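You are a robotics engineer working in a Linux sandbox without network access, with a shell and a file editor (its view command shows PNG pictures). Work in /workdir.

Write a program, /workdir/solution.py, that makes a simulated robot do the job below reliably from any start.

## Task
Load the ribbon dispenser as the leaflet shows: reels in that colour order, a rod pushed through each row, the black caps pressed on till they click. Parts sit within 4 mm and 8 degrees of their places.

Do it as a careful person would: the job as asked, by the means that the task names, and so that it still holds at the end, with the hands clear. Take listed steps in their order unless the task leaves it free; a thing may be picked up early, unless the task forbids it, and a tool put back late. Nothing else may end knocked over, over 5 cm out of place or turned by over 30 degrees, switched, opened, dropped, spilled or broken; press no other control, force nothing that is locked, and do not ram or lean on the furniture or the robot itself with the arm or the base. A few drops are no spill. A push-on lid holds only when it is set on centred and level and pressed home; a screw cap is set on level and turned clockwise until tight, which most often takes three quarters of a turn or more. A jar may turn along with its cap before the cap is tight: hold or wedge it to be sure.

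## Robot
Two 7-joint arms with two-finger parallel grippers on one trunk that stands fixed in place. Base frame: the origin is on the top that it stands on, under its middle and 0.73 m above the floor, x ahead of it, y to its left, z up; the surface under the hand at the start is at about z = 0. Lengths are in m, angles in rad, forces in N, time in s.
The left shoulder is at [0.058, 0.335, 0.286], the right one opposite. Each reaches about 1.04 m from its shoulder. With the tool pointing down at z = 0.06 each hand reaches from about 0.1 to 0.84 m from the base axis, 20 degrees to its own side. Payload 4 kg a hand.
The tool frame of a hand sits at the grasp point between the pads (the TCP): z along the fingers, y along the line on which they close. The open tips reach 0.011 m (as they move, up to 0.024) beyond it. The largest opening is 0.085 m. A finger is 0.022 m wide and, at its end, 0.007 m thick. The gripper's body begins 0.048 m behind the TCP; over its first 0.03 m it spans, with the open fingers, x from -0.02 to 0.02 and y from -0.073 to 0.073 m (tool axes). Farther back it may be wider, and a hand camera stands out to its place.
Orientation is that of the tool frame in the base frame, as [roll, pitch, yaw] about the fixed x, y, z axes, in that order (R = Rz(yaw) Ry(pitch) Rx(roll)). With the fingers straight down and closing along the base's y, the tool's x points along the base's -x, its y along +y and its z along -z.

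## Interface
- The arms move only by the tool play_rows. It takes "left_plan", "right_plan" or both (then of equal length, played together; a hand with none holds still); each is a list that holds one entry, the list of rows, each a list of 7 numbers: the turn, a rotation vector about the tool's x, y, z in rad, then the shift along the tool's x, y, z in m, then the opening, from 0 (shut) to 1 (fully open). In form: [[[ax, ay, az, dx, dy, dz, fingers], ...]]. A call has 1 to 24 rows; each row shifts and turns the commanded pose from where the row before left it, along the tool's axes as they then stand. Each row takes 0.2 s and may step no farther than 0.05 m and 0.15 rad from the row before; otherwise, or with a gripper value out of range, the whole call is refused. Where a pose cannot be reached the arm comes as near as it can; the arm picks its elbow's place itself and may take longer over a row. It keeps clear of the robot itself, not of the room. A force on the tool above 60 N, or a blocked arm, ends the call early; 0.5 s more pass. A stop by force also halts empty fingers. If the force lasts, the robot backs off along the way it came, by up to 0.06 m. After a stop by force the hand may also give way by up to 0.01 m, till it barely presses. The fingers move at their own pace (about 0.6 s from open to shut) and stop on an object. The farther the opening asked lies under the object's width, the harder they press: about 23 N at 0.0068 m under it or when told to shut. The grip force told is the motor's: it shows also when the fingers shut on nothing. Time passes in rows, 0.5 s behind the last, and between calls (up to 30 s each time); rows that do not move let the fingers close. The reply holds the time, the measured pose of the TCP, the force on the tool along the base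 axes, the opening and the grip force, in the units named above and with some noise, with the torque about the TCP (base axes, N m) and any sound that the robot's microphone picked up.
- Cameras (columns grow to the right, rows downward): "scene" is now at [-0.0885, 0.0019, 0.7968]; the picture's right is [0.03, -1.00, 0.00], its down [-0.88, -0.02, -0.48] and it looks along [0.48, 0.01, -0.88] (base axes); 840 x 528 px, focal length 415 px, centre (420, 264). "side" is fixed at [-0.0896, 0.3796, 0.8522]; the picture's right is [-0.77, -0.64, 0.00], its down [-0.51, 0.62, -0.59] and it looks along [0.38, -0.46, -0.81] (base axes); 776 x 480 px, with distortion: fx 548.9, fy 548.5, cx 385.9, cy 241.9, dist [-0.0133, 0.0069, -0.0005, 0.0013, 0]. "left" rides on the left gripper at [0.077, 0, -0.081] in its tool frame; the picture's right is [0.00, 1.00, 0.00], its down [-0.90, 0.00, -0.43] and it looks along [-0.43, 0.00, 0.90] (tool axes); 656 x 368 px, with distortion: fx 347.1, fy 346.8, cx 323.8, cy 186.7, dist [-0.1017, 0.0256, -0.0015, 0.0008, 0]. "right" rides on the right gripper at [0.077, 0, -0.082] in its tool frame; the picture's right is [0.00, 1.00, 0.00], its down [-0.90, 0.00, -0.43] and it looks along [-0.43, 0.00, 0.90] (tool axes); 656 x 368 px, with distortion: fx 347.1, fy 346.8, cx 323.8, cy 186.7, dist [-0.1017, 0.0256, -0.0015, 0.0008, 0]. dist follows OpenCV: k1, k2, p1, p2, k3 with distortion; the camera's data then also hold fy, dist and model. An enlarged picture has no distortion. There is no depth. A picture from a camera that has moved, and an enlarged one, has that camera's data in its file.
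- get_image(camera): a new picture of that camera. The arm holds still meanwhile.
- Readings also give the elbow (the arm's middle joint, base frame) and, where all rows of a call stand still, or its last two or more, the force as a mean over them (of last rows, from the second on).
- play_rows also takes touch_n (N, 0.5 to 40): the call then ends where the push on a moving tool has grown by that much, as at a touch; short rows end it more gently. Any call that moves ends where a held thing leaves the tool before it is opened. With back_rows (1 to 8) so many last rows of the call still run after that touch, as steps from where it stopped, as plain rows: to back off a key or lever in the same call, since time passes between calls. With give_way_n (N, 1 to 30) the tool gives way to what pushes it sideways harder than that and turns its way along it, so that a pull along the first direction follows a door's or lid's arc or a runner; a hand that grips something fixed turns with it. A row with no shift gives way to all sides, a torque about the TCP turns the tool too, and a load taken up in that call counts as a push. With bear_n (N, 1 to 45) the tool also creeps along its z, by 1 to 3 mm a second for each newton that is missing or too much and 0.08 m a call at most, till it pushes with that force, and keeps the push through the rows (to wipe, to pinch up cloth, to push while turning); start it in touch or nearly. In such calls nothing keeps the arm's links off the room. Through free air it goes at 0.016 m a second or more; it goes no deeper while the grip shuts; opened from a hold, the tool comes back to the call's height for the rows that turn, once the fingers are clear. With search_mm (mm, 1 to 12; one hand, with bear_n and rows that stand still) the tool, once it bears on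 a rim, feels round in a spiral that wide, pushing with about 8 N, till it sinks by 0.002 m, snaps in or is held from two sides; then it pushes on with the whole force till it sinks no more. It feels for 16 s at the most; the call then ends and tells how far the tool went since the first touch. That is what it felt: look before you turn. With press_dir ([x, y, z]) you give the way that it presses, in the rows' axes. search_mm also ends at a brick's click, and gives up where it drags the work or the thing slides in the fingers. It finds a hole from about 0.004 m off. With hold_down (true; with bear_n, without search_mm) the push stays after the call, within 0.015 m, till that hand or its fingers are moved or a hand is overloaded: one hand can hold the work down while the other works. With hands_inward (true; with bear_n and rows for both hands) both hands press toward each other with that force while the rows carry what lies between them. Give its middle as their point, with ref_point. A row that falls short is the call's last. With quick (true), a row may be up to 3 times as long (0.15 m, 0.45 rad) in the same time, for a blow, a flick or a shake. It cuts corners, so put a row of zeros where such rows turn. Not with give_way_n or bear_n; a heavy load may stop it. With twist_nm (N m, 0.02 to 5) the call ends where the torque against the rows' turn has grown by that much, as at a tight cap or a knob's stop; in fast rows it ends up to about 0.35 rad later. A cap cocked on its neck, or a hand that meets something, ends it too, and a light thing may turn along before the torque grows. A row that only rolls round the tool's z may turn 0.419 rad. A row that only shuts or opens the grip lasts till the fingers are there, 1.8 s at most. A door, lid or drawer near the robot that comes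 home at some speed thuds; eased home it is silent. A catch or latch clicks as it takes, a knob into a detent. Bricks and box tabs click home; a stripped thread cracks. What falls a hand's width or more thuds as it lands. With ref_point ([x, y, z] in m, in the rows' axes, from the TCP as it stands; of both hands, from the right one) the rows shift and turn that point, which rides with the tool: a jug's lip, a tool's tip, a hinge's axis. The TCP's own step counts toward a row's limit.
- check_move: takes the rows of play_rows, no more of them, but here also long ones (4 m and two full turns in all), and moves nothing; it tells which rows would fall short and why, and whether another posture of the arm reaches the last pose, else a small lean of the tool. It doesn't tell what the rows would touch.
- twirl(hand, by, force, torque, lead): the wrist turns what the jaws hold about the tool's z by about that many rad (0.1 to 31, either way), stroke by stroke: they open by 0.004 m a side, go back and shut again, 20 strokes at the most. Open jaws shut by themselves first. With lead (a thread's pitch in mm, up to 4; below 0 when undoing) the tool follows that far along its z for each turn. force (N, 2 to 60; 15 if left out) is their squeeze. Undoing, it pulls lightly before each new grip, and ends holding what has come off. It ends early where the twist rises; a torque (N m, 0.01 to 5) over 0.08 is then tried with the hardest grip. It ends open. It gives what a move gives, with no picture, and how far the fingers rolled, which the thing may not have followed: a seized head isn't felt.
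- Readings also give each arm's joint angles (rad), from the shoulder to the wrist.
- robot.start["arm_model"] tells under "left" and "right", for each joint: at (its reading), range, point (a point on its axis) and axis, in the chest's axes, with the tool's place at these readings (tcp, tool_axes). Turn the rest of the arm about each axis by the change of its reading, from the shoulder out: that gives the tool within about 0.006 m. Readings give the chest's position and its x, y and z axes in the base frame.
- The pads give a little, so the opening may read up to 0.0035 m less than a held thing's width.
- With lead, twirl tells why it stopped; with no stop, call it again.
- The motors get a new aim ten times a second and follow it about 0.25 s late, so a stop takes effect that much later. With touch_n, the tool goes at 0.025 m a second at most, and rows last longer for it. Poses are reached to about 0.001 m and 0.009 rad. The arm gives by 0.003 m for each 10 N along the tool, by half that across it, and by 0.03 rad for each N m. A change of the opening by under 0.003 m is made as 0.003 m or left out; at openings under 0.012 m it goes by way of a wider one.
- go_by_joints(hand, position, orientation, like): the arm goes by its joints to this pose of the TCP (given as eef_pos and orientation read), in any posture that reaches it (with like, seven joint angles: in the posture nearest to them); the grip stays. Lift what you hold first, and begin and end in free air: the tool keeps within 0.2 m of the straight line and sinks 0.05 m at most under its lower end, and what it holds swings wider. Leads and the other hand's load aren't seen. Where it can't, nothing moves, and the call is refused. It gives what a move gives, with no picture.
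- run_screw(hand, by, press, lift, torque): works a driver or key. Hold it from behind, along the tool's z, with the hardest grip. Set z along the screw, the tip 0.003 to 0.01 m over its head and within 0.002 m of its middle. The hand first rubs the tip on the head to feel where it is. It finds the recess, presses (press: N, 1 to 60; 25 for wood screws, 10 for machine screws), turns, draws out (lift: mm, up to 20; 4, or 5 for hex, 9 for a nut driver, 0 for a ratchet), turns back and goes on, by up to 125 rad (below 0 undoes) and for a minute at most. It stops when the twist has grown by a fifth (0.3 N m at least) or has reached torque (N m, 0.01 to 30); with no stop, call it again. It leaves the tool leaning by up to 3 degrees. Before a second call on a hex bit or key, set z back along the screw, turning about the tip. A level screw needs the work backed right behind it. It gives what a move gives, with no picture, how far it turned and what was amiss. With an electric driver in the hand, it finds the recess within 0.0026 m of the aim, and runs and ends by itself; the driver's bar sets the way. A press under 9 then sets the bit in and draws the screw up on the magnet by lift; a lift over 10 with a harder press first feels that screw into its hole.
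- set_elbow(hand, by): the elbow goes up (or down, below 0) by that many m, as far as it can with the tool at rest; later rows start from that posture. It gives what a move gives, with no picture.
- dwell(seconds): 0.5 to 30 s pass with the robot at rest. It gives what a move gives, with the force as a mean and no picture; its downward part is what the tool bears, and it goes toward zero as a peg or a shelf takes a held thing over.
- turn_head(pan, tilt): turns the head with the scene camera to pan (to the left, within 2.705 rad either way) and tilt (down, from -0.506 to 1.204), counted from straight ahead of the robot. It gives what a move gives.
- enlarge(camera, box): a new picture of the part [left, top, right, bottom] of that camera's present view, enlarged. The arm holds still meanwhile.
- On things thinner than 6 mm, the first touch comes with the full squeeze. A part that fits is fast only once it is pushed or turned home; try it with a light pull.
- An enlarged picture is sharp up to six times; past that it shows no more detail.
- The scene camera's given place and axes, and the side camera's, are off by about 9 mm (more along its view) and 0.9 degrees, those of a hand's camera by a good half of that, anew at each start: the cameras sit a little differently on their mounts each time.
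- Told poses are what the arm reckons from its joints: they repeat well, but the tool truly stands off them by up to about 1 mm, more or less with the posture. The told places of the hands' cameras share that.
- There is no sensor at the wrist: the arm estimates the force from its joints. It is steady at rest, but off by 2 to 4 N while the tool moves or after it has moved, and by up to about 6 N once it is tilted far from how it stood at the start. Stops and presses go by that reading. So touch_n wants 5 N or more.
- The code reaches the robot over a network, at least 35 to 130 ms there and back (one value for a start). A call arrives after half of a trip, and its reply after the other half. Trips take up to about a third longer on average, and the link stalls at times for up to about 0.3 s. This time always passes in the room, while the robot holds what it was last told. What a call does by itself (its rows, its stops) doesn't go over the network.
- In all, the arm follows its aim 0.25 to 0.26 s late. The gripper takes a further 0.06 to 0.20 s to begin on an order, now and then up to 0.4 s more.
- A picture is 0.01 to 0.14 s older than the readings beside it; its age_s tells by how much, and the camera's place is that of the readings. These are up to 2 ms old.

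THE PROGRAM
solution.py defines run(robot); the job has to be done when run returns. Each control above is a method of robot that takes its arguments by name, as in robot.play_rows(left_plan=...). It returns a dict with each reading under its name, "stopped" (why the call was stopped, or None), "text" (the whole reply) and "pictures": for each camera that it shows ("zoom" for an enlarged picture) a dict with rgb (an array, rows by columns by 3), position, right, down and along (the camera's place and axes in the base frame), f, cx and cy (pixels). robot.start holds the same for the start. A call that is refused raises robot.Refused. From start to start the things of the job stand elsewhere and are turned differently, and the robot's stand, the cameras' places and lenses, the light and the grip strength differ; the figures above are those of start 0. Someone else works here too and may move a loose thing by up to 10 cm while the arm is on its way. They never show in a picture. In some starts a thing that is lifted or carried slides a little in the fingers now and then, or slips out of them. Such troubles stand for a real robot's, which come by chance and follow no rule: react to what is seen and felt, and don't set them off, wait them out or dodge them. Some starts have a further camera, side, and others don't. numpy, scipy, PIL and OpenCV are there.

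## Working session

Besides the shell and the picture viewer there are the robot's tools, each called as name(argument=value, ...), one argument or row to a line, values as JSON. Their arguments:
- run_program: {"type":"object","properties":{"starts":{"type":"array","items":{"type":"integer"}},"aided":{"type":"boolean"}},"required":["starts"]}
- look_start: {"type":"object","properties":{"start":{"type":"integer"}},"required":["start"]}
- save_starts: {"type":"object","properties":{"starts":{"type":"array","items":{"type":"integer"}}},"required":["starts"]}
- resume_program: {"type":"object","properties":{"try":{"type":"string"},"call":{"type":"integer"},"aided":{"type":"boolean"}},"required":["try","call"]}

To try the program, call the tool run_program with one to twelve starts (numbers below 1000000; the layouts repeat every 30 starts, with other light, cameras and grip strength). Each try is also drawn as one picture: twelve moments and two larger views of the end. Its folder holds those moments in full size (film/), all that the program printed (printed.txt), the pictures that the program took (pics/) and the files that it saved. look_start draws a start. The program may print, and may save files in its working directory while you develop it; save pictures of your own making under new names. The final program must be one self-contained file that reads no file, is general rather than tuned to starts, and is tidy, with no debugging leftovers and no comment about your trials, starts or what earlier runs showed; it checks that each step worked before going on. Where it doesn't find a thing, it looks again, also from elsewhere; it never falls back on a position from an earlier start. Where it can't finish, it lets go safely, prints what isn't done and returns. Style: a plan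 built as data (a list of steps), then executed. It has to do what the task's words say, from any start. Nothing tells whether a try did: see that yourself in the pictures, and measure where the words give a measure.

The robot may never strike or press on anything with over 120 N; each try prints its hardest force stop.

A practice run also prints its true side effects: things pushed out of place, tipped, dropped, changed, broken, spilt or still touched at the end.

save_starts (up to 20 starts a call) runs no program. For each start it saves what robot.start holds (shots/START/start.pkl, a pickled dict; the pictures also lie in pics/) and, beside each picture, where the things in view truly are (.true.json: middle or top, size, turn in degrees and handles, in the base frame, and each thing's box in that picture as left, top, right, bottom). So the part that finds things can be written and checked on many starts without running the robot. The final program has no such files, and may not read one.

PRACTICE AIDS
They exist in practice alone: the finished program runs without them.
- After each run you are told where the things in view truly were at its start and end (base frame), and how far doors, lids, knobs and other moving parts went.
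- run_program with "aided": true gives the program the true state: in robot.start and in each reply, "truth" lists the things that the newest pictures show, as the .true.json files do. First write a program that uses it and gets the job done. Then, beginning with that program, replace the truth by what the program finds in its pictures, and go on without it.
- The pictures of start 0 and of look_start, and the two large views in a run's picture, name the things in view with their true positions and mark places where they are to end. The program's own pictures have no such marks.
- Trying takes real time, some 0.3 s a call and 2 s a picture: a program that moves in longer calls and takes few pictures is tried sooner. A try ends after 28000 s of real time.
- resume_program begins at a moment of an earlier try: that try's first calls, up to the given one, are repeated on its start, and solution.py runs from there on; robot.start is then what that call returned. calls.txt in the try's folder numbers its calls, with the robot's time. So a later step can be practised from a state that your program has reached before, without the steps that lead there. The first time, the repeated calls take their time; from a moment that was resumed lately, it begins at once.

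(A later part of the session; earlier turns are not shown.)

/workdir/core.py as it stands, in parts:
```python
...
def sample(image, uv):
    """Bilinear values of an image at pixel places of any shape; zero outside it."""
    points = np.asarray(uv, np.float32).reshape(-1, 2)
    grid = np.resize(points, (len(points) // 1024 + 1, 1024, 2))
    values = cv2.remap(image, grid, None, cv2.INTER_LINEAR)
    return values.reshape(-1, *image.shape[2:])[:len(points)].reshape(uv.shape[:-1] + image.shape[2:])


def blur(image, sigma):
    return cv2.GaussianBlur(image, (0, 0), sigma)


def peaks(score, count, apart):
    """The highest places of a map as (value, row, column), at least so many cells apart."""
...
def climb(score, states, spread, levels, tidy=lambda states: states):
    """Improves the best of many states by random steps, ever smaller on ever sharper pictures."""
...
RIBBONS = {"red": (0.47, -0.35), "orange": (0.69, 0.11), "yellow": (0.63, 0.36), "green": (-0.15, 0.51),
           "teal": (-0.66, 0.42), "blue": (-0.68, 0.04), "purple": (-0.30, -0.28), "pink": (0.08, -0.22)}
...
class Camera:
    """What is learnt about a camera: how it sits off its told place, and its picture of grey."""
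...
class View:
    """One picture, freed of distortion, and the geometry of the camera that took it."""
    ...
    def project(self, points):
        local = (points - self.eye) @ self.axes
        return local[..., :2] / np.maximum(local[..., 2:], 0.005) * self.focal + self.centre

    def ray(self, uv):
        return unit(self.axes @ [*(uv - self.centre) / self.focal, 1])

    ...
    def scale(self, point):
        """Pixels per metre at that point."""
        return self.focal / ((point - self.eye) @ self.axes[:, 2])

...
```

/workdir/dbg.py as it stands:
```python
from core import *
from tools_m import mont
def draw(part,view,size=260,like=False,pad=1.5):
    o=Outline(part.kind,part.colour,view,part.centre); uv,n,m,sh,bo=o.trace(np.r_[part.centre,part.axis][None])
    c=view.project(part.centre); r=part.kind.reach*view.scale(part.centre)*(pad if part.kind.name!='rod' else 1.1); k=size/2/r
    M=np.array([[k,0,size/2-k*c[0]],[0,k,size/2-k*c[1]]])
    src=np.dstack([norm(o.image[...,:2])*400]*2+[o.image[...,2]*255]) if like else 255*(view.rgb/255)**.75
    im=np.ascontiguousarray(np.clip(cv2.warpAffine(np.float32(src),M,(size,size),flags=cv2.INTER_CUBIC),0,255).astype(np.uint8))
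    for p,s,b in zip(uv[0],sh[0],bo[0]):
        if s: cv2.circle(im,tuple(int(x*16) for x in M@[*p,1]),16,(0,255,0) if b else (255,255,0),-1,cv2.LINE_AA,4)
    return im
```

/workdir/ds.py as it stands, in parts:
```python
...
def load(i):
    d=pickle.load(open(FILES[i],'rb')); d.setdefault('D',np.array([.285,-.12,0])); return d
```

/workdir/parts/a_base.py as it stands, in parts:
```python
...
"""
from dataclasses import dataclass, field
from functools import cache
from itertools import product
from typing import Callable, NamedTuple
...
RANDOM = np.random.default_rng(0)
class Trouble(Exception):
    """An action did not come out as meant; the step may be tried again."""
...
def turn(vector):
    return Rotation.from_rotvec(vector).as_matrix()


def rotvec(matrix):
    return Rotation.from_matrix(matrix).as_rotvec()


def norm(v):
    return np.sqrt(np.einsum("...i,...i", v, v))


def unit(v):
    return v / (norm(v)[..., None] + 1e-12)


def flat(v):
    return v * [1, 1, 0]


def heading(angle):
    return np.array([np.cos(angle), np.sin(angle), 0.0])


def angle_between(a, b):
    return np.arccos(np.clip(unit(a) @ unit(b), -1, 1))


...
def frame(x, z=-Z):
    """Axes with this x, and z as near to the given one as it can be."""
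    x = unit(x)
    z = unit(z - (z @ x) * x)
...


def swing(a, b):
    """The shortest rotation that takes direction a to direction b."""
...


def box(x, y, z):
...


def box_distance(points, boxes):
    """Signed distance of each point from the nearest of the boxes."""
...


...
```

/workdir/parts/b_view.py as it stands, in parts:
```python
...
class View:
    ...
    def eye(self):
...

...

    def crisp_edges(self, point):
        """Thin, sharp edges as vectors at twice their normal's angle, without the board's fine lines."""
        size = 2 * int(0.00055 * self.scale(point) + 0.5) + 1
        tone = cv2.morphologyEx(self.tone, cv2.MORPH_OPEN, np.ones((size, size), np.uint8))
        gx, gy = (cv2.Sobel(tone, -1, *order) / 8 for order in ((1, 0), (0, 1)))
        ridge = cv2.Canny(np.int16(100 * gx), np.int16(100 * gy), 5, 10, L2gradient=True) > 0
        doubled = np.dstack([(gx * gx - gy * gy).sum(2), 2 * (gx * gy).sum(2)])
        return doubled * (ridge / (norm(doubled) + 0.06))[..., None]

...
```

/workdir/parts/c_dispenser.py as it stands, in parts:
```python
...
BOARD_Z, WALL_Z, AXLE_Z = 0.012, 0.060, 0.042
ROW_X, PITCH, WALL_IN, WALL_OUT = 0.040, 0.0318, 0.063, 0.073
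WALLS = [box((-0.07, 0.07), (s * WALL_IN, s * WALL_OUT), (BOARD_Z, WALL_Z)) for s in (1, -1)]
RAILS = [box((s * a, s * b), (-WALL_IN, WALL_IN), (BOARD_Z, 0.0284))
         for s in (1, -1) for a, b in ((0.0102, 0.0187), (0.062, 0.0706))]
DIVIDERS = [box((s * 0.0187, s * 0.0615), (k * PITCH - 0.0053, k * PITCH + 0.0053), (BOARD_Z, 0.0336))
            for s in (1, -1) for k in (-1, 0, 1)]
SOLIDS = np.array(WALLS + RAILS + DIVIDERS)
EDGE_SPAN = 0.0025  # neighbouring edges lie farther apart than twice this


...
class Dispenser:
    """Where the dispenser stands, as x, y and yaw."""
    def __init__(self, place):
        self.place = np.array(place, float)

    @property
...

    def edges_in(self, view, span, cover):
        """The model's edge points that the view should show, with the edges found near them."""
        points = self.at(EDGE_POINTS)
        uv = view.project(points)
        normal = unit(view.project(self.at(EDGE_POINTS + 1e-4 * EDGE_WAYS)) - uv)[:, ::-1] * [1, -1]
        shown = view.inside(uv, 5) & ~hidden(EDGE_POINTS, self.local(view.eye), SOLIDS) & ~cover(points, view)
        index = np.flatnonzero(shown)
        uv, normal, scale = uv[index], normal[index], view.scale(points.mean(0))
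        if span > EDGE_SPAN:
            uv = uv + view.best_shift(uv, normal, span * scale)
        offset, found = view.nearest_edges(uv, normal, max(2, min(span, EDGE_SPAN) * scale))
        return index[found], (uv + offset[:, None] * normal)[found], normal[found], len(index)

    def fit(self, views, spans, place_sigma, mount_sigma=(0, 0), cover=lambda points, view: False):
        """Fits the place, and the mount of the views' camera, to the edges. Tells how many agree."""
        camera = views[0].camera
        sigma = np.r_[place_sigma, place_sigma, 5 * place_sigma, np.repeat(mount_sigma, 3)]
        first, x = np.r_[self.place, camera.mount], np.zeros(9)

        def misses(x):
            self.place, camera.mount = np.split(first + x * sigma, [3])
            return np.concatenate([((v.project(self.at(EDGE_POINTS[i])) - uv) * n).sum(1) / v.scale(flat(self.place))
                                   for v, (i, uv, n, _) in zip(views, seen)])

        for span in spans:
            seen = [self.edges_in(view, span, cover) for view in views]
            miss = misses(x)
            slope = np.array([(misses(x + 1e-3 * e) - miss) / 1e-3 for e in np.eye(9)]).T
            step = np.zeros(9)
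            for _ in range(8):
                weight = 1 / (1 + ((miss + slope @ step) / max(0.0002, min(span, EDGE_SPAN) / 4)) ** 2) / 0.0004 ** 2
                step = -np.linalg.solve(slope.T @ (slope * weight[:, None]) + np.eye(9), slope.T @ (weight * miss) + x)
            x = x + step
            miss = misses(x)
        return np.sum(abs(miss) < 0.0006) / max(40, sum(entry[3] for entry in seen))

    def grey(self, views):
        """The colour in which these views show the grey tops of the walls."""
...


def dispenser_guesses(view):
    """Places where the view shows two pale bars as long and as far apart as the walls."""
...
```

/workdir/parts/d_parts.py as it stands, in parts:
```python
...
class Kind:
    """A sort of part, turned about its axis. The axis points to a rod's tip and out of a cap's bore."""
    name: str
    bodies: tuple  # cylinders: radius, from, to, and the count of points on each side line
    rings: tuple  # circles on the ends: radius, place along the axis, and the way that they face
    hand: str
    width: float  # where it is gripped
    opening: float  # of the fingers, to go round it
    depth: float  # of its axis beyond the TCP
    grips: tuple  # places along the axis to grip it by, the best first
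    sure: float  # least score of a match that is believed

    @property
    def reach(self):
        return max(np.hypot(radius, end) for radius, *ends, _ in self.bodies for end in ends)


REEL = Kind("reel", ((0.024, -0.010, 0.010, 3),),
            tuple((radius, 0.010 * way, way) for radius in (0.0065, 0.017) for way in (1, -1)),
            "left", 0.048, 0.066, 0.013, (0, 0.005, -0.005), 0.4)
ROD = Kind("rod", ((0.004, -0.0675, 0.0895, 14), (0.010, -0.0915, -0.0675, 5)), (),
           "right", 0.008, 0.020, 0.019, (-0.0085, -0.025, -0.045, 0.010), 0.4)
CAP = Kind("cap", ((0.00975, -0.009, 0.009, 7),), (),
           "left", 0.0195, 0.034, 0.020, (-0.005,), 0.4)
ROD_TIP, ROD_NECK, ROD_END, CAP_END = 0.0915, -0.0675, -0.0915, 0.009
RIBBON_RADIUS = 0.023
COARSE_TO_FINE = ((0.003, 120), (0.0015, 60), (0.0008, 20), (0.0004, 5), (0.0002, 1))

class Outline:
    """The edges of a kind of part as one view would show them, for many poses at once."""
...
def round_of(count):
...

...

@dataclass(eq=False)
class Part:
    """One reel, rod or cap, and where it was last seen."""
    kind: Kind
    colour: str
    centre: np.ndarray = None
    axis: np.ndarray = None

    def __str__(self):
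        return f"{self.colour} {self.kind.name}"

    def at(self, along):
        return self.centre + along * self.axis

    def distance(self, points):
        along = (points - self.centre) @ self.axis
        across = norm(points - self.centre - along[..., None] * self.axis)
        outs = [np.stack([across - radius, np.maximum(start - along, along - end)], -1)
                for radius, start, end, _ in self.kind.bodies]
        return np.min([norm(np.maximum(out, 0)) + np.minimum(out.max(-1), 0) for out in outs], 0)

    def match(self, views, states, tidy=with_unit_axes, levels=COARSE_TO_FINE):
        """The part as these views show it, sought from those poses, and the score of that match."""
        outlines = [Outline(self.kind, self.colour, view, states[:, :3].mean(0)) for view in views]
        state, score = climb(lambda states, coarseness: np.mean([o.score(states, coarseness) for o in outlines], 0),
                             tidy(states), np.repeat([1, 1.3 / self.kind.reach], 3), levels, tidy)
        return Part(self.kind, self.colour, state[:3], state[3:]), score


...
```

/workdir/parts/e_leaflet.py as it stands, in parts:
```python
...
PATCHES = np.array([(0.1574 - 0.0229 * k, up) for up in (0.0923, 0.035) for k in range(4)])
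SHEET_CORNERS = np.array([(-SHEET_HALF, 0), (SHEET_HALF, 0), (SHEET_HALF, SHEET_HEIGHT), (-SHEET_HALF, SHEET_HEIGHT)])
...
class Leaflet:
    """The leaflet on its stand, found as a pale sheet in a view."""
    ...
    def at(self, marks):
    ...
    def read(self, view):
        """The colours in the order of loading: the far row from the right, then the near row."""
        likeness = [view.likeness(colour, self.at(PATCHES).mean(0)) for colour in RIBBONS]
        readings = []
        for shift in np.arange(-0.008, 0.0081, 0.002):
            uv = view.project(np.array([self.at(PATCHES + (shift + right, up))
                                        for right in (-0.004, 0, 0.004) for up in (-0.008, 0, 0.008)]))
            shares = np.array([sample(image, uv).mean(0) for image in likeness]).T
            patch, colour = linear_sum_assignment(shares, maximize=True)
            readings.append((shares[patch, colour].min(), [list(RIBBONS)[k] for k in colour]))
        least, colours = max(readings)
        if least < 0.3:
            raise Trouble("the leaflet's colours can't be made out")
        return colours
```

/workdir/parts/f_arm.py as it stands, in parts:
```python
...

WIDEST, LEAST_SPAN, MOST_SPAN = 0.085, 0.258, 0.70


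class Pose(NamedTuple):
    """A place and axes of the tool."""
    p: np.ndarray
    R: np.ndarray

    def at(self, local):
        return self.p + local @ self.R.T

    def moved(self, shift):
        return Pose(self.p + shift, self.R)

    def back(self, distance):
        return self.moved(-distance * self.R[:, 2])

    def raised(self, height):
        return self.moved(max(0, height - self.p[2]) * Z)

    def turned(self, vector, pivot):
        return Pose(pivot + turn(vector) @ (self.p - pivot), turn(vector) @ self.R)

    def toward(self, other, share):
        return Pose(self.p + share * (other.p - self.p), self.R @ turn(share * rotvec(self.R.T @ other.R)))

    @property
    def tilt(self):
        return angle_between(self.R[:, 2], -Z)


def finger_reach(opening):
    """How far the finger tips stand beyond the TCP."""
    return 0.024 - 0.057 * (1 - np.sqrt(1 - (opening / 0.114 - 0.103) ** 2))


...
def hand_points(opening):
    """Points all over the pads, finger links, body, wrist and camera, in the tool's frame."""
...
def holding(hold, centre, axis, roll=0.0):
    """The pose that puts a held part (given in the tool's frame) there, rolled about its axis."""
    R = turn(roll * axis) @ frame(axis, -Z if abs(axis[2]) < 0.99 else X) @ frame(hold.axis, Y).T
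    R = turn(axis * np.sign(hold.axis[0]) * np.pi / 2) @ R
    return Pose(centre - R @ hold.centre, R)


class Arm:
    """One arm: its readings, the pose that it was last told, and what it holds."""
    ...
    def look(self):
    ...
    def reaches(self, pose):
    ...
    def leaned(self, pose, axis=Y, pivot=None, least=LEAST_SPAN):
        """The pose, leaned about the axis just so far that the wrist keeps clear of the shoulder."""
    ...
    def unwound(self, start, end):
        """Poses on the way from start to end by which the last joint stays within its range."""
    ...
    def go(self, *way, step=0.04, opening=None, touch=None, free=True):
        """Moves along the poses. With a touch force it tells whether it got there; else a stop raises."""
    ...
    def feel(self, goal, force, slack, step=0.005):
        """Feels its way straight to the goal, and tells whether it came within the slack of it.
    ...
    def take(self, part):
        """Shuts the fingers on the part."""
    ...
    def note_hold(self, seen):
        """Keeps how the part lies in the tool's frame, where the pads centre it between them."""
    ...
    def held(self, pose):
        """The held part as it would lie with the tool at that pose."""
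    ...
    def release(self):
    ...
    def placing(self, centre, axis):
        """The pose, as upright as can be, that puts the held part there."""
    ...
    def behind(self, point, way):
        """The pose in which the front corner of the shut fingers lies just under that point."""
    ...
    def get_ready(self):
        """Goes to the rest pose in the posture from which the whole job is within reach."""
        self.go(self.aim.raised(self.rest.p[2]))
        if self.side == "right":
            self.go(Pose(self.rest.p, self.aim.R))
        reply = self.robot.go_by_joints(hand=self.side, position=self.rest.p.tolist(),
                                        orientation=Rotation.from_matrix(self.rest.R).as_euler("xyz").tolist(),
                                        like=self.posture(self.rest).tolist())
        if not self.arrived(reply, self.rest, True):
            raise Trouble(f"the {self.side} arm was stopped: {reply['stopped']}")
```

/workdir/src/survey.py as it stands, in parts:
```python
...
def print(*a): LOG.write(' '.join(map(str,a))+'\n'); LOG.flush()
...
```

```bash
cd /workdir; python3 - <<'E'
s=open('parts/f_arm.py').read()
a=s.index("    R = turn(roll * axis) @ frame(axis, -Z"); b=s.index("    return Pose(centre - R @ hold.centre, R)")
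s=s[:a]+'''    closing = np.cross(axis, Z if abs(axis[2]) < 0.99 else X) * np.copysign(1, hold.axis[0])
    R = turn(roll * axis) @ frame(axis, closing) @ frame(hold.axis, Y).T
'''+s[b:]
open('parts/f_arm.py','w').write(s)

s=open('parts/c_dispenser.py').read()
s=s.replace("SOLIDS = np.array(WALLS + RAILS + DIVIDERS)\n","SOLIDS = np.array(WALLS + RAILS + DIVIDERS)\nBOARD = box((-0.145, 0.125), (-0.35, 0.35), (-1, BOARD_Z))\n")
s=s.replace("        self.place = np.array(place, float)\n","        self.place, self.solids = np.array(place, float), SOLIDS\n")
s=s.replace("def edges_in(self, view, span, cover):","def edges_in(self, view, span):").replace("self.local(view.eye), SOLIDS) & ~cover(points, view)","self.local(view.eye), self.solids)")
s=s.replace(", cover=lambda points, view: False):","):").replace("self.edges_in(view, span, cover)","self.edges_in(view, span)")
s=s.replace("    def edges_in(",'''    @property
    def way(self):
        """The direction in which the rods go in."""
        return self.axes[:, 1]

    def distance(self, points):
        return box_distance(self.local(points), np.array([*SOLIDS, BOARD]))

    def edges_in(''')
open('parts/c_dispenser.py','w').write(s)

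s=open('parts/d_parts.py').read()
a=s.index("    def match(")
s=s[:a]+'''    def points(self):
        """Points all over its surface."""
        local = [(along, radius * np.cos(angle), radius * np.sin(angle)) for radius, start, end, count in self.kind.bodies
                 for along in np.linspace(start, end, count) for angle in round_of(12)]
        return self.centre + np.array(local) @ frame(self.axis, RANDOM.normal(size=3)).T

    def match(self, views, states, tidy=with_unit_axes, levels=COARSE_TO_FINE):
        """The part as these views show it, sought from those poses."""
        outlines = [Outline(self.kind, self.colour, view, states[:, :3].mean(0)) for view in views]
        seen = self.best_match(outlines, states, tidy, levels)
        if self.kind is CAP and sum(seen.bore_evidence(view) for view in views) < 0:
            seen.axis = -seen.axis
        return seen

    def best_match(self, outlines, states, tidy, levels):
        state, score = climb(lambda states, coarseness: np.mean([o.score(states, coarseness) for o in outlines], 0),
                             tidy(states), np.repeat([1, 1.3 / self.kind.reach], 3), levels, tidy)
        return Part(self.kind, self.colour, state[:3], state[3:], score)

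    def bore_evidence(self, view):
        """Above zero where the view shows a cap's dark bore on its axis' end, or a blank face on the other."""
        facing = unit(view.eye - self.centre) @ self.axis
        face, across = self.at(np.copysign(CAP_END, facing)), frame(self.axis, view.eye - self.centre)[:, 1:]
        ring = np.array([heading(angle)[:2] for angle in round_of(16)]) @ across.T
        bore, rim = (np.median(sample(view.rgb.mean(2), view.project(face + radius * ring))) + 3
                     for radius in (0.002, 0.0072))
        return facing * abs(facing) * np.clip(np.log(rim / bore) - 0.2, -0.25, 0.25)

    def sightings(self, view, possible):
        """Matches at the likeliest spots of one view, among the places that are possible."""
        middle = view.on_level(view.centre * 0 + view.size / 2, LYING_Z)
        outline, found = Outline(self.kind, self.colour, view, middle), []
        size = self.kind.bodies[-1][0] * outline.scale * 0.5
        likeness = outline.image[..., 2]
        for value, row, column in peaks(blur(likeness, size) - blur(likeness, 3 * size), self.kind.spots, int(3 * size)):
            spot = view.on_level(np.array([column, row]), LYING_Z)
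            if value > 0.08 and possible(spot, view):
                states = poses_near(spot, self.kind.bodies[-1][0] / 3, count=1500)
                if self.kind is ROD:
                    states[:, 3:] = unit(flat(states[:, 3:])) + 0.04 * Z
                    states[:, :3] -= (ROD_NECK + ROD_END) / 2 * states[:, 3:]
                found.append(self.best_match([outline], states, lying, ROUGH))
        return found


def poses_near(centre, spread, axis=None, wobble=0.0, count=3000):
    """Random poses round a place, turned any way unless an axis is given."""
    axes = RANDOM.normal(size=(count, 3))
    return np.column_stack([centre + spread * RANDOM.normal(size=(count, 3)),
                            axes if axis is None else axis + wobble * axes])


'''
s=s.replace("    axis: np.ndarray = None\n","    axis: np.ndarray = None\n    score: float = 0.0\n")
s=s.replace("    sure: float  # least score of a match that is believed\n","    sure: float  # least score of a match that is believed\n    spots: int  # how many spots of its colour are tried in a picture\n")
s=s.replace("(0, 0.005, -0.005), 0.4)","(0, 0.005, -0.005), 0.4, 4)").replace("-0.045, 0.010), 0.4)","-0.045, 0.010), 0.4, 12)").replace("(-0.005,), 0.4)","(-0.005, 0, 0.005), 0.4, 14)")
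s=s.replace("RIBBON_RADIUS = 0.023\n","RIBBON_RADIUS, LYING_Z = 0.023, 0.028\nROUGH = ((0.003, 40), (0.0015, 12), (0.0007, 3))\n")
s=s.replace('''@dataclass(eq=False)''','''def lying(states):
    """The poses, kept to the heights at which a part can lie."""
    return np.column_stack([states[:, :2], np.clip(states[:, 2], 0.008, 0.07), unit(states[:, 3:])])


@dataclass(eq=False)''')
s=s.replace("view.centre * 0 + view.size / 2","view.size / 2")
open('parts/d_parts.py','w').write(s)
E
cat > parts/g_bench.py <<'E'
# ---------------------------------------------------------------- the bench: seeing and getting about

HEAD_POSES = ((0, 1.1), (0.5, 1.0), (-0.5, 1.0), (0, 0.8))
# Views of the dispenser for each hand's camera: turn of the hand, height, and shift along x and y.
SURVEY_VIEWS = ((0, 0.12, 0, 0), (0.8, 0.09, 0, 0), (-0.8, 0.09, 0, 0), (0, 0.07, 0.05, 0), (0, 0.07, -0.05, 0))
ROBOT_BODY = np.array([box((-0.1, 0.08), (-0.055, 0.055), (0, 1))] +
                      [box((0, 0.115), (s * 0.275, s * 0.39), (0, 0.33)) for s in (1, -1)])
CARRY_STEP, TRAVEL_HEIGHTS = 0.025, (0.11, 0.14, 0.19, 0.26, 0.34)


class Bench:
    """The robot and all that it knows of what stands before it."""

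    def __init__(self, robot):
        self.robot, self.scene = robot, Camera("scene")
        self.arms = {side: Arm(robot, side) for side in ("left", "right")}
        self.overview = self.dispenser = self.leaflet = None
        self.parts, self.fitted, self.stands = [], [], []

    def turn_head(self, pan, tilt):
        self.robot.turn_head(pan=pan, tilt=tilt)
        self.overview = View(self.robot.get_image(camera="scene")["pictures"]["scene"], self.scene)

    def zoom(self, point, half_width):
        """An enlarged view from the head, round that point."""
        size = self.overview.size
        half = size / size[0] * np.clip(half_width * self.overview.scale(point), size[0] / 12, size[0] / 2)
        middle = np.clip(self.overview.project(point), half, size - half)
        reply = self.robot.enlarge(camera="scene", box=np.r_[middle - half, middle + half].round(2).tolist())
        return View(reply["pictures"]["zoom"], self.scene)

    def ready_arms(self):
        for side in ("right", "left"):
            self.arms[side].get_ready()

    def find_dispenser(self):
        for head_pose in HEAD_POSES:
            self.turn_head(*head_pose)
            for guess in dispenser_guesses(self.overview):
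                dispenser = Dispenser(guess)
                dispenser.solids = self.dispenser.solids if self.dispenser else SOLIDS
                view = self.zoom(dispenser.at(AXLE_Z * Z), 0.16)
                if dispenser.fit([view], (0.012, 0.008, 0.004, 0.002, 0.001), 0.02) > 0.3:
                    self.dispenser = dispenser
                    return
        raise Trouble("the dispenser is nowhere to be seen")

    def calibrate(self):
        """Learns how each camera sits and sees colours, with the dispenser as the target."""
        view = self.zoom(self.dispenser.at(AXLE_Z * Z), 0.16)
        seen_at = view.project(self.dispenser.at(AXLE_Z * Z))
        for side in ("right", "left"):
            arm, views = self.arms[side], []
            self.make_way(arm)
            for angle, height, x, y in SURVEY_VIEWS:
                target = self.dispenser.at([x, y, AXLE_Z])
                arm.go(arm.leaned(Pose(target + height * Z, turn(angle * Z) @ arm.rest.R), pivot=target), opening=WIDEST)
                views.append(arm.look())
            arm.camera.mount = np.zeros(6)
            trial = Dispenser(self.dispenser.place)
            if trial.fit(views, (0.02, 0.01, 0.005, 0.002, 0.002, 0.001, 0.001), 0.02, (0.004, 0.008)) < 0.5:
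                raise Trouble(f"the {side} camera's views of the dispenser don't agree")
            self.dispenser, arm.camera.grey = trial, trial.grey(views)
        self.scene.mount[3:] += rotvec(swing(view.ray(seen_at), self.dispenser.at(AXLE_Z * Z) - view.eye)) @ view.told_axes
        if self.dispenser.fit([view], (0.004, 0.003, 0.002, 0.001, 0.001), 0, (0.006, 0.01)) < 0.5:
            raise Trouble("the head's view of the dispenser doesn't agree with the hands'")
        self.scene.grey = self.dispenser.grey([view])

    def read_leaflet(self):
        self.make_way()
        for head_pose in HEAD_POSES:
            if head_pose is not HEAD_POSES[0]:
                self.turn_head(*head_pose)
            self.leaflet = Leaflet(self.overview)
            colours = self.leaflet.read(self.zoom(self.leaflet.at(PATCHES).mean(0), 0.15))
            if colours:
                return colours
        raise Trouble("the leaflet's colours can't be made out")

    def track_dispenser(self):
        """Follows the dispenser, should the board have shifted."""
        before = self.dispenser.place
        view = self.zoom(self.dispenser.at(AXLE_Z * Z), 0.16)
        agreement = self.dispenser.fit([view], (0.002, 0.001, 0.001), 0.002)
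        if agreement < 0.35:
            self.dispenser.place = before
            agreement = self.dispenser.fit([view], (0.02, 0.008, 0.004, 0.002, 0.001), 0.01)
        if agreement < 0.35 or norm((self.dispenser.place - before) * [1, 1, 0.05]) < 0.0005:
            self.dispenser.place = before
        return agreement >= 0.35

    def clearance(self, points, but=None):
        """How far the points keep from the table and all that is known to stand on it, but for one part."""
        things = [self.dispenser, self.leaflet, *(p for p in self.parts if p is not but and p.centre is not None)]
        low = points[points[:, 2] < points[:, 2].min() + 0.1]
        return min(points[:, 2].min(), box_distance(points, ROBOT_BODY).min(),
                   *(thing.distance(points if thing is self.leaflet else low).min() for thing in things if thing))

    def room(self, arm, pose, opening, but=None):
        return self.clearance(pose.at(hand_points(round(opening, 3))), but or arm.part)

    def travel(self, arm, goal, opening=None):
        """Takes the hand up, across at the lowest height that is free, and down to the goal."""
        for height in TRAVEL_HEIGHTS:
            across = arm.unwound(arm.aim.raised(height), goal.raised(height))
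            rooms = [self.room(arm, pose, arm.opening) for pose in across[1:-1]]
            if arm.part:
                rooms += [self.clearance(arm.held(pose).points(), arm.part) for pose in across[1:-1]]
            if min(rooms) > 0.005:
                break
        arm.go(*across, goal, step=CARRY_STEP if arm.part else 0.04, opening=opening)

    def make_way(self, worker=None):
        """Sends the other arm, or both, to rest."""
        for arm in self.arms.values():
            if arm is not worker and norm(arm.aim.p - arm.rest.p) > 0.01:
                arm.go(arm.aim.raised(0.16))
                self.travel(arm, arm.rest)

    def viewpoints(self, arm, point, distance):
        """Two free poses from which the hand's camera sees the point from different sides."""
        options = []
        for angle, tilt, farther in product(np.arange(-3, 3.1, 0.6), (0, 0.35, 0.7), (0, 0.05, 0.12)):
            R = turn(tilt * unit(np.cross(point, Z))) @ turn(angle * Z) @ arm.rest.R
            pose = Pose(point - R @ (CAMERA_SEAT + (distance + farther) * CAMERA_WAY), R)
            options.append((abs(abs(angle) - 0.6) + 3 * tilt + 15 * farther, arm.leaned(pose, pivot=point)))
        chosen = []
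        for _, pose in sorted(options, key=lambda option: option[0]):
            sight = point - pose.at(CAMERA_SEAT)
            if (all(angle_between(sight, point - other.at(CAMERA_SEAT)) > 0.35 for other in chosen)
                    and arm.reaches(pose) and self.room(arm, pose, WIDEST) > 0.01):
                chosen.append(pose)
                if len(chosen) == 2:
                    return sorted(chosen, key=lambda pose: norm(rotvec(pose.R.T @ arm.aim.R)))
        return []

    def possible(self, spot, view):
        """Whether a loose part could lie at that spot, and it isn't a picture on the leaflet."""
        sheet = np.float32(view.project(self.leaflet.at(np.maximum(SHEET_CORNERS, [-1, 0.015]))))
        return (-0.1 < spot[0] < 0.75 and abs(spot[1]) < 0.8 and box_distance(spot[None], ROBOT_BODY)[0] > 0 and
                cv2.pointPolygonTest(sheet, view.project(spot).tolist(), False) < 0)

    def taken(self, seen, part):
        """Whether the match is only another part, fitted already."""
        return any(other is not part and other.kind is seen.kind and norm(other.centre - seen.centre) < 0.012
                   for other in self.fitted)

    def sightings(self, part, views):
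        """Distinct places where the views may show the part, the likeliest first."""
        found = []
        for seen in sorted((s for view in views for s in part.sightings(view, self.possible)), key=lambda s: -s.score):
            if (seen.score > 0.8 * part.kind.sure and not self.taken(seen, part) and
                    all(norm(seen.centre - other.centre) > 0.025 for other in found)):
                found.append(seen)
        return found

    def board_views(self):
        self.make_way()
        return [self.zoom(self.dispenser.at([0, y, LYING_Z]), 0.26) for y in (0.2, -0.2)]

    def survey(self, views):
        """Notes where the views show the parts that are still loose."""
        loose = [part for part in self.parts if part not in self.fitted]
        for colour in dict.fromkeys(part.colour for part in loose):
            alike = [part for part in loose if part.colour == colour]
            found = sorted(self.sightings(alike[0], views)[:len(alike)], key=lambda seen: (seen.centre @ (Y - X)))
            for part, seen in zip_longest(alike, found):
                part.centre, part.axis = (seen.centre, seen.axis) if seen else (None, None)
        self.stands = self.stands or [replace(part) for part in loose if part.centre is not None]

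    def inspect(self, part, guess, again=True):
        """Looks closely from two sides where the part is thought to be, and tells whether it is there."""
        arm, views = self.arms[part.kind.hand], []
        self.make_way(arm)
        for pose in self.viewpoints(arm, guess.centre, 0.16 + 1.1 * part.kind.reach):
            self.travel(arm, pose, WIDEST)
            views.append(arm.look())
        if not views:
            return False
        states = np.concatenate([poses_near(guess.centre, 0.007, guess.axis, 0.08),
                                 poses_near(guess.centre, 0.010, *((guess.axis, 0.2) if part.kind is ROD else ()))])
        seen = part.match(views, states)
        if seen.score < part.kind.sure or self.taken(seen, part):
            return again and any(self.inspect(part, other, False) for other in self.sightings(part, views[-1:])[:1])
        for twin in self.parts:
            if twin.colour == part.colour and twin.centre is not None and norm(twin.centre - seen.centre) < 0.012:
                twin.centre = None
        part.centre, part.axis = seen.centre, seen.axis
        return True

    def searches(self, arm):
        """Views of ever more of the table: from the head, and then from the hand."""
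        views = self.board_views()
        self.survey(views)
        yield views
        yield [self.zoom(np.array([x, y, 0]), 0.3) for x in (0.5, 0.15) for y in (0.45, 0, -0.45)]
        for x, y in product((0.25, 0.5), (0.2, -0.1, 0.45, -0.4)):
            self.make_way(arm)
            for pose in self.viewpoints(arm, np.array([x, -y * arm.inward[1], 0]), 0.4)[:1]:
                self.travel(arm, pose, WIDEST)
                yield [arm.look()]

    def locate(self, part):
        """Finds the part exactly: where it was last seen, or else by searching."""
        if part.centre is not None and self.inspect(part, replace(part)):
            return
        for views in self.searches(self.arms[part.kind.hand]):
            if any(self.inspect(part, seen, False) for seen in self.sightings(part, views)[:3]):
                return
        part.centre = None
        raise Trouble(f"the {part} is nowhere to be seen")


E
cat > parts/h_job.py <<'E'
# ---------------------------------------------------------------- the job

TRIES, PLACE_TOLERANCE, ANGLE_TOLERANCE = 8, 0.004, np.radians(8)
ROD_HOME, CAP_HOME = -WALL_OUT - ROD_NECK, WALL_OUT + CAP_END
ROD_STARTED = 0.06  # a rod this deep in its row stays there when let go
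POCKET_OFFSETS = np.array([0, 1, -1, 0.5, -0.5, 2, -2, 1.5, -1.5, 3, -3]) / 1000
HOLE_OFFSETS = 0.0025 * np.array([0 * Z, Z, -Z, X, -X])
HARDEST_PRESS = 38


@dataclass(eq=False)
class Step:
    """One part, the action that fits it, and where its middle ends in the dispenser's frame."""
    action: Callable
    part: Part
    place: np.ndarray
    row: str
    tries: int = 0

    def __str__(self):
        return f"{self.part} of the {self.row} row"


def make_plan(colours):
    rows = (("far", ROW_X), ("near", -ROW_X))
    pockets = [(row, x, (k - 1.5) * PITCH) for row, x in rows for k in range(4)]
    return ([Step(Job.seat_reel, Part(REEL, colour), np.array([x, y, AXLE_Z]), row)
             for colour, (row, x, y) in zip(colours, pockets)] +
            [Step(Job.thread_rod, Part(ROD, "wood"), np.array([x, ROD_HOME, AXLE_Z]), row) for row, x in rows] +
            [Step(Job.press_cap, Part(CAP, "black"), np.array([x, CAP_HOME, AXLE_Z]), row) for row, x in rows])


class Job(Bench):
    """The actions on the parts, and the running of the plan."""

    def grasps(self, arm, part, fuss):
        """Ways to grip the part as (cost, hold, pose). With some fuss, their order changes from try to try."""
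        kind = part.kind
        for way, pitch, (rank, along) in product((1, -1), np.arange(-10, 11) * 0.155, enumerate(kind.grips)):
            if kind is ROD and abs(pitch) > 0.2:
                continue
            axis = way * np.array([np.cos(pitch), 0, np.sin(pitch)])
            hold = Part(kind, part.colour, kind.depth * Z - along * axis, axis)
            upright = holding(hold, part.centre, part.axis)
            for roll in np.arange(-31, 32) * 0.1:
                pose = upright.turned(roll * part.axis, part.centre)
                if pose.R[2, 2] < -0.55:
                    cost = 3 * abs(pitch) + pose.tilt + 0.4 * rank + 0.2 * angle_between(pose.R[:, 0], arm.inward)
                    yield cost + fuss * RANDOM.random(), pose

    def grasp(self, part, fuss):
        """Shuts the part's hand on it, in the best way that is free."""
        arm, kind, options = self.arms[part.kind.hand], part.kind, []
        for _, pose in sorted(self.grasps(arm, part, fuss), key=lambda option: option[0]):
            if arm.reaches(pose) and arm.reaches(pose.back(0.05)):
                options.append((min(self.room(arm, pose.back(back), opening, part) for back, opening in
                                    ((0, kind.width), (0, kind.opening), (0.025, kind.opening))), pose))
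                if options[-1][0] > 0.0005:
                    break
        room, pose = max(options, key=lambda option: option[0], default=(-1, None))
        if room < -0.003:
            raise Trouble(f"the fingers can't get at the {part}")
        self.travel(arm, pose.back(0.055), kind.opening)
        arm.go(pose.back(0.03))
        if not arm.feel(pose, 8, 0.002):
            raise Trouble(f"something is in the way to the {part}")
        arm.take(part)
        return arm

    def fetch(self, step):
        """Grips the step's part and takes it out of where it lies."""
        part = step.part
        depth = self.depth(part, step)
        arm = self.grasp(part, 0.5 * max(0, step.tries - 2))
        if part.kind is ROD and depth > 0:
            arm.go(arm.aim.moved(-(depth + 0.012) * part.axis), step=0.01)
        arm.go(arm.aim.moved(0.03 * Z), step=0.015)
        self.track_dispenser()
        return arm

    def depth(self, part, step):
        """How far a rod's tip is in its row, or the rod's tip in a cap; below zero if it isn't."""
        way = -1 if part.kind is CAP else 1
        x, y, z = self.dispenser.local(part.at(ROD_TIP if part.kind is ROD else CAP_END)) - step.place * [1, 0, 1]
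        if np.hypot(x, z) > 0.008 or angle_between(part.axis, way * self.dispenser.way) > 0.35:
            return -1
        return y + WALL_OUT if part.kind is ROD else ROD_HOME + ROD_TIP - y

    def check_hold(self, arm):
        """Sees how the part lies in the fingers now."""
        views, guess, closing = [arm.look()], arm.held(arm.pose), arm.pose.R[:, 1]
        if guess.kind is ROD:
            views.append(self.zoom(guess.centre, 0.15))

        def between_pads(states):
            aside = (states[:, :3] - arm.pose.p) @ closing
            return np.column_stack([states[:, :3] - np.outer(aside - np.clip(aside, -0.001, 0.001), closing),
                                    unit(states[:, 3:] - np.outer(states[:, 3:] @ closing, closing))])

        states = np.concatenate([poses_near(guess.centre, spread, guess.axis, spread / guess.kind.reach, 1000)
                                 for spread in (0.002, 0.006)])
        seen = guess.match(views, states, between_pads)
        if seen.score < 0.8 * seen.kind.sure:
            raise Trouble(f"the {seen} can't be made out in the fingers")
        arm.note_hold(seen)

    def usable(self, arm, pose):
        """The pose, if the hand can work in it with its present hold."""
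        if abs(arm.hold.axis[2]) > 0.4 or not arm.reaches(pose) or self.room(arm, pose, arm.hold.kind.width) < -0.0005:
            raise Trouble(f"the {arm.part} needs a better grip")
        return pose

    def lay_down(self, arm):
        """Sets what the hand holds on a free spot, with its axis level if that can be."""
        spots = [self.dispenser.at([x, y, BOARD_Z]) for x in (-0.08, -0.02, 0.04) for y in np.linspace(-0.28, 0.28, 9)]
        axes = [turn(angle * Z) @ self.dispenser.way for angle in np.arange(8) * np.pi / 4] + [Z, -Z]
        options = []
        for spot, axis in product(spots, axes):
            points = replace(arm.hold, centre=spot, axis=axis).points()
            lift = (BOARD_Z - points[:, 2].min()) * Z
            room = min([self.dispenser.distance(points + lift + 0.012 * Z).min() * 0 + 0.08,
                        box_distance(self.dispenser.local(points), SOLIDS).min(),
                        *(p.distance(points).min() for p in self.parts + self.stands
                          if p is not arm.part and p.centre is not None)])
            for roll in np.arange(-3, 3, 0.5):
                pose = holding(arm.hold, spot + lift, axis, roll)
                if room > 0.02 and pose.tilt < 1.0:
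                    options.append((5 * abs(axis[2]) + pose.tilt - 25 * room + 0.5 * abs(spot[0] - self.dispenser.place[0])
                                    + 0.3 * norm(rotvec(pose.R.T @ arm.aim.R)) + norm(pose.p - arm.aim.p), pose))
        for _, pose in sorted(options, key=lambda option: option[0]):
            if arm.reaches(pose) and self.room(arm, pose, arm.hold.kind.opening) > -0.001:
                self.travel(arm, pose.moved(0.025 * Z))
                arm.feel(pose.moved(-0.016 * Z), 6, 0.002, 0.003)
                arm.release()
                return
        raise Trouble(f"there is no free spot for the {arm.part}")

    def in_place(self, seen, step):
        return (norm(seen.centre - self.dispenser.at(step.place)) < PLACE_TOLERANCE and
                abs(seen.axis @ self.dispenser.way) > np.cos(ANGLE_TOLERANCE))

    def shows_done(self, view, step):
        """Whether the view shows the step's part in its place."""
        place, way = self.dispenser.at(step.place), self.dispenser.way

        def on_axle(states):
            """One view hardly tells the height, so that is held to the axle's."""
            return np.column_stack([states[:, :2], np.clip(states[:, 2], AXLE_Z - 0.001, AXLE_Z + 0.001), unit(states[:, 3:])])

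        seen = step.part.match([view], poses_near(place, 0.002, way, 0.03, 600), on_axle, COARSE_TO_FINE[1:-1])
        return seen.score > 0.7 * seen.kind.sure and self.in_place(seen, step)

    def seat_reel(self, step):
        if self.in_place(step.part, step):
            return
        arm = self.fetch(step)
        seat, way = self.dispenser.at(step.place), self.dispenser.way
        self.travel(arm, self.usable(arm, arm.placing(seat, way)).moved(0.055 * Z))
        for offset in POCKET_OFFSETS:
            self.check_hold(arm)
            goal = self.usable(arm, arm.placing(seat, way)).moved(offset * way)
            arm.go(goal.moved(0.022 * Z), step=0.015)
            if arm.feel(goal.moved(-0.002 * Z), 6, 0.006, 0.004):
                arm.release()
                arm.go(arm.aim.moved(0.055 * Z), step=0.02)
                if not self.shows_done(arm.look(), step):
                    raise Trouble(f"the {step.part} isn't seen in its pocket")
                return
            arm.go(goal.moved(0.035 * Z), step=0.015)
        raise Trouble(f"the {step.part} won't go into its pocket")

    def start_rod(self, step):
        """Takes the rod and pushes it in as far as the fingers can follow."""
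        arm = self.fetch(step)
        way, mouth = self.dispenser.way, self.dispenser.at([step.place[0], -WALL_OUT, AXLE_Z])
        before = mouth - (ROD_TIP + 0.012) * way
        self.travel(arm, self.usable(arm, arm.placing(before, way)))
        for offset in HOLE_OFFSETS:
            self.check_hold(arm)
            start = self.usable(arm, arm.placing(before, way)).moved(offset)
            stroke = (mouth - start.p) @ way - 0.016
            if stroke < ROD_STARTED + 0.012:
                raise Trouble("the rod needs a better grip")
            arm.go(start, step=0.01)
            if arm.feel(start.moved(stroke * way), 10, 0.004):
                arm.release()
                arm.go(arm.aim.moved(0.045 * Z), step=0.02)
                return
            arm.go(start, step=0.01)
        raise Trouble("the rod won't go into its row")

    def get_behind(self, arm, point, way):
        """Brings the shut fingers down a little short of the point."""
        self.travel(arm, arm.behind(point - 0.012 * way, way).moved(0.04 * Z), 0)
        if not arm.feel(arm.behind(point - 0.012 * way, way), 8, 0.002, 0.01):
            raise Trouble(f"something is in the way of the {arm.side} fingers")

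    def thread_rod(self, step):
        rod, arm = step.part, self.arms["right"]
        if self.in_place(rod, step):
            return
        if self.depth(rod, step) < ROD_STARTED:
            self.start_rod(step)
        way, home = self.dispenser.way, self.dispenser.at(step.place + ROD_END * Y)
        self.get_behind(arm, home + (rod.at(ROD_END) - home) @ way * way, way)
        arm.feel(arm.behind(home + 0.004 * way, way), 10, 0.007)
        rod.centre, rod.axis = rod.centre + (arm.pose.p - arm.behind(rod.at(ROD_END), way).p) @ way * way, way
        arm.go(arm.aim.moved(-0.01 * way), arm.aim.moved(0.05 * Z - 0.01 * way), step=0.02)
        if not self.shows_done(self.zoom(rod.centre, 0.16), step):
            raise Trouble("the rod isn't seen home")

    def squeeze(self, shift):
        """Moves both hands toward each other along the rods. Tells whether something clicked."""
        goals = {arm: arm.aim.moved(shift * arm.inward[1] * self.dispenser.way) for arm in self.arms.values()}
        reply = self.robot.play_rows(**{f"{arm.side}_plan": [arm.rows([goal] * 3, 0.004 if shift > 0 else 0.03)]
                                        for arm, goal in goals.items()})
        for arm, goal in goals.items():
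            arm.read(reply)
            arm.aim = arm.pose if reply["stopped"] else goal
        return bool(reply.get("heard"))

    def press_cap(self, step):
        cap, left, right = step.part, self.arms["left"], self.arms["right"]
        loose = self.depth(cap, step) < 0.003
        if loose:
            self.fetch(step)
        way, home = self.dispenser.way, self.dispenser.at(step.place)
        if loose:
            self.travel(left, self.usable(left, left.placing(home, -way)).moved(0.02 * way))
        else:
            self.get_behind(left, cap.at(-CAP_END), -way)
        head = self.dispenser.at([step.place[0], ROD_HOME + ROD_END, AXLE_Z])
        self.get_behind(right, head, way)
        right.feel(right.behind(head + 0.005 * way, way), 7, 0.008, 0.002)
        if loose:
            for offset in HOLE_OFFSETS:
                self.check_hold(left)
                goal = self.usable(left, left.placing(home, -way)).moved(offset)
                left.go(goal.moved(0.02 * way), step=0.01)
                if left.feel(goal.moved(-0.002 * way), 8, 0.009, 0.002):
                    break
                left.go(goal.moved(0.02 * way), step=0.01)
            else:
                raise Trouble("the cap won't go onto the rod's tip")
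        else:
            goal = left.behind(home + CAP_END * way, -way)
            left.feel(goal.moved(-0.002 * way), 8, 0.009, 0.002)
        pressed, clicked = 0, False
        while not clicked and pressed < 0.024 and left.force @ way < HARDEST_PRESS:
            clicked, pressed = self.squeeze(0.002), pressed + 0.002
        firm = left.force @ way >= HARDEST_PRESS
        self.squeeze(-pressed)
        if loose:
            left.release()
        for arm in (right, left):
            away = -0.012 * arm.inward[1] * way
            arm.go(arm.aim.moved(away), arm.aim.moved(away + 0.06 * Z), step=0.02)
        if not (clicked or firm):
            raise Trouble("the cap didn't click")
        if not self.shows_done(left.look(), step):
            raise Trouble("the cap isn't seen on its rod")

    def recover(self):
        """Frees both hands after a trouble, and sends them to rest."""
        for arm in self.arms.values():
            if not arm.part and arm.aim.p[2] < TRAVEL_HEIGHTS[0]:
                arm.go(arm.aim.back(0.05), step=0.02)
        for arm in self.arms.values():
            if arm.part:
                self.make_way(arm)
                if box_distance(self.dispenser.local(arm.held(arm.pose).points()), SOLIDS[:2]).min() < 0.008 and arm.part.kind is not REEL:
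                    arm.release()
                else:
                    self.lay_down(arm)
                arm.go(arm.aim.back(0.05), step=0.02)
        self.make_way()
        if not self.track_dispenser():
            self.find_dispenser()

    def review(self, plan):
        """Looks over all that is fitted, and takes up again any step whose part isn't seen in place."""
        self.make_way()
        self.track_dispenser()
        view = self.zoom(self.dispenser.at(AXLE_Z * Z), 0.16)
        self.fitted = [step.part for step in plan if step.part in self.fitted and self.shows_done(view, step)]

    def perform(self, step):
        step.tries += 1
        self.locate(step.part)
        step.action(self, step)
        step.part.centre, step.part.axis = self.dispenser.at(step.place), self.dispenser.way * (-1 if step.part.kind is CAP else 1)
        self.fitted.append(step.part)

    def undone(self, plan):
        return [step for step in plan if step.part not in self.fitted]

    def execute(self, plan):
        self.parts = [step.part for step in plan]
        self.survey(self.board_views())
        while self.undone(plan):
            step = self.undone(plan)[0]
            if step.tries == TRIES:
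                raise Trouble(f"the {step} failed {TRIES} times")
            try:
                self.perform(step)
                if all(other.part.kind is not step.part.kind for other in self.undone(plan)):
                    self.review(plan)
            except Trouble as trouble:
                print(f"{step}: {trouble}")
                persist(self.recover)


def persist(action):
    """Runs an action, up to three times if it meets with trouble."""
    for left in (2, 1, 0):
        try:
            return action()
        except Trouble as trouble:
            if not left:
                raise
            print(f"once more: {trouble}")


def run(robot):
    job, plan = Job(robot), None
    try:
        for action in (job.ready_arms, job.find_dispenser, job.calibrate):
            persist(action)
        plan = make_plan(persist(job.read_leaflet))
        job.execute(plan)
        print("Done: the dispenser is loaded.")
    except (Trouble, robot.Refused) as trouble:
        print(f"Stopped: {trouble}")
        print("Not done:", ", ".join(map(str, job.undone(plan))) if plan else "the whole job")
E
python3 - <<'E'
s=open('parts/a_base.py').read()
s=s.replace("dataclass, field","dataclass, field, replace").replace("import product","import product, zip_longest")
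open('parts/a_base.py','w').write(s)
s=open('parts/f_arm.py').read()
s=s.replace("0.085, 0.258, 0.70\n","0.085, 0.258, 0.70\nCAMERA_SEAT, CAMERA_WAY = np.array([0.077, 0, -0.081]), np.array([-0.43, 0, 0.90])\n")
open('parts/f_arm.py','w').write(s)
s=open('parts/e_leaflet.py').read()
s=s.replace('''        if least < 0.3:
            raise Trouble("the leaflet's colours can't be made out")
        return colours''','''        return colours if least > 0.3 else None''')
open('parts/e_leaflet.py','w').write(s)
E
cat mk.py; python3 mk.py
cat > t7.py <<'E'
import pickle,ds,time,sys
from dbg import *
np.set_printoptions(precision=0,suppress=True,linewidth=200)
cal=pickle.load(open('cal.pkl','rb'))
class R: pass
r=R(); r.start=pickle.load(open(f'shots/0/start.pkl','rb'))
for i in range(8):
    d=ds.load(i); cams,Ds=cal[i]; D=d['D']; b=Job(r); b.dispenser=Ds['left']; b.leaflet=Leaflet(View(d['scene'],cams['scene']))
    vs=[View(d[k],cams['scene']) for k in('z_left','z_right')]; t=time.time(); out=[]
    for kind,col in [(REEL,c) for c in RIBBONS]+[(ROD,'wood'),(CAP,'black')]:
        f=b.sightings(Part(kind,col),vs); out.append(col[:3]+' '+' '.join('%.2f%s'%(s.score,(s.centre-D)*1000 if kind is not REEL or i==0 else '') for s in f[:4]))
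    print(i,round(time.time()-t),*out,sep='|')
E
python3 t7.py
```

```text
import glob,sys
def source(upto='z'):
    return ''.join(open(f).read() for f in sorted(glob.glob('/workdir/parts/*.py')) if f.split('/')[-1][0]<=upto)
if __name__=='__main__':
    open('/workdir/core.py','w').write(source())Traceback (most recent call last):
  File "/workdir/t7.py", line 11, in <module>
    f=b.sightings(Part(kind,col),vs); out.append(col[:3]+' '+' '.join('%.2f%s'%(s.score,(s.centre-D)*1000 if kind is not REEL or i==0 else '') for s in f[:4]))
  File "/workdir/core.py", line 982, in sightings
    for seen in sorted((s for view in views for s in part.sightings(view, self.possible)), key=lambda s: -s.score):
                ~~~~~~^^^^^^^^^^^^^^^^^^^^^^^^^^^^^^^^^^^^^^^^^^^^^^^^^^^^^^^^^^^^^^^^^^^^^^^^^^^^^^^^^^^^^^^^^^^^
  File "/workdir/core.py", line 982, in <genexpr>
    for seen in sorted((s for view in views for s in part.sightings(view, self.possible)), key=lambda s: -s.score):
                                                     ~~~~~~~~~~~~~~^^^^^^^^^^^^^^^^^^^^^
  File "/workdir/core.py", line 519, in sightings
    middle = view.on_level(view.size / 2, LYING_Z)
             ^^^^^^^^^^^^^
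AttributeError: 'View' object has no attribute 'on_level'
```

```bash
cd /workdir; python3 - <<'E'
s=open('parts/b_view.py').read()
s=s.replace('''    def crisp_edges(''','''    def on_level(self, uv, z):
        ray = self.ray(uv)
        return self.eye + ray * (z - self.eye[2]) / min(ray[2], -0.01)

    def crisp_edges(''')
open('parts/b_view.py','w').write(s)
E
python3 mk.py; python3 t7.py
```

```text
0|9|red 0.69[ 51. 315.  36.]|ora 0.68[-31. 161.   8.]|yel 0.71[ 40. 210.  53.]|gre 0.68[-48. 315.  42.]|tea 0.75[ 51. 160.  36.] 0.42[-77. -10.  30.]|blu 0.72[-45. 213.  37.]|pur 0.68[ 50. 265.  38.]|pin 0.65[-44. 265.  36.] 0.55[ 50. 315.  38.]|woo 0.71[ -86. -215.   34.] 0.71[-126. -216.   29.] 0.61[-77. 234.  38.] 0.60[ 21. 235.  30.]|bla 0.62[-29. -17.  26.] 0.59[-51.  15.  28.] 0.59[-49. -50.  26.] 0.59[49. 47. 32.]
1|9|red 0.71|ora 0.65 0.49 0.39 0.35|yel 0.70|gre 0.66|tea 0.74 0.44|blu 0.70|pur 0.64|pin 0.67 0.54|woo 0.73[ -82. -218.   24.] 0.72[-125. -218.   24.] 0.61[-72. 235.  33.] 0.58[ 24. 234.  28.]|bla 0.62[ 4. 52. 25.] 0.62[-50. -48.  29.] 0.62[ 53. 289.  33.] 0.61[ 48. -48.  34.]
2|9|red 0.75|ora 0.71|yel 0.69|gre 0.67|tea 0.73 0.45|blu 0.73|pur 0.64|pin 0.65 0.50|woo 0.73[ -83. -218.   27.] 0.73[-126. -217.   28.] 0.63[-76. 233.  35.] 0.52[ -86. -174.   36.]|bla 0.61[ 4. 52. 20.] 0.61[ 46. -48.  35.] 0.55[-31. -16.  33.] 0.53[-32. -49.  31.]
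3|9|red 0.77|ora 0.69|yel 0.70|gre 0.73|tea 0.73 0.46|blu 0.68|pur 0.64|pin 0.68|woo 0.74[ -81. -215.   27.] 0.73[-121. -217.   21.] 0.61[-80. 231.  39.] 0.55[ -78. -161.   22.]|bla 0.61[-43. 239.  25.] 0.61[-3. 51. 33.] 0.58[ 54. -48.  25.] 0.58[-52.  46.  28.]
4|8|red 0.78|ora 0.65|yel 0.66|gre 0.70|tea 0.74 0.44 0.44|blu 0.64|pur 0.65|pin 0.67 0.56|woo 0.73[-129. -216.   31.] 0.67[-70. 235.  27.] 0.51[-128. -173.   30.] 0.48[ -85. -173.   28.]|bla 0.65[ 47. -49.  33.] 0.62[53. 46. 26.] 0.62[-38. -47.  42.] 0.60[ 60. 295.  18.]
5|9|red 0.74|ora 0.69|yel 0.75|gre 0.68|tea 0.75 0.43 0.42 0.41|blu 0.74|pur 0.68|pin 0.68 0.53|woo 0.74[ -82. -218.   22.] 0.74[-127. -216.   28.] 0.64[-75. 236.  30.] 0.55[ -83. -158.   27.]|bla 0.64[ 50. 292.  32.] 0.60[-53. -46.  32.] 0.60[ 0. 54. 27.] 0.59[-25. -48.  20.]
6|9|red 0.81|ora 0.69|yel 0.67|gre 0.75|tea 0.74 0.48 0.44 0.44|blu 0.70|pur 0.65|pin 0.73 0.56|woo 0.75[ -81. -216.   20.] 0.73[-128. -212.   29.] 0.56[ -85. -147.   33.] 0.55[ -86. -175.   32.]|bla 0.63[-40. 189.  25.] 0.58[-31. -47.  31.] 0.57[-32. -15.  32.] 0.57[ 51. 188.  26.]
7|8|red 0.69|ora 0.72 0.34|yel 0.72|gre 0.66|tea 0.76 0.43 0.42|blu 0.71|pur 0.70|pin 0.66 0.51|woo 0.73[ -81. -218.   27.] 0.62[-78. 234.  40.] 0.57[ 21. 233.  29.] 0.54[ -82. -165.   32.]|bla 0.62[-47. -17.  23.] 0.60[ 32. -16.  26.] 0.60[-25. -50.  22.] 0.58[ 37. -49.  18.]
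```

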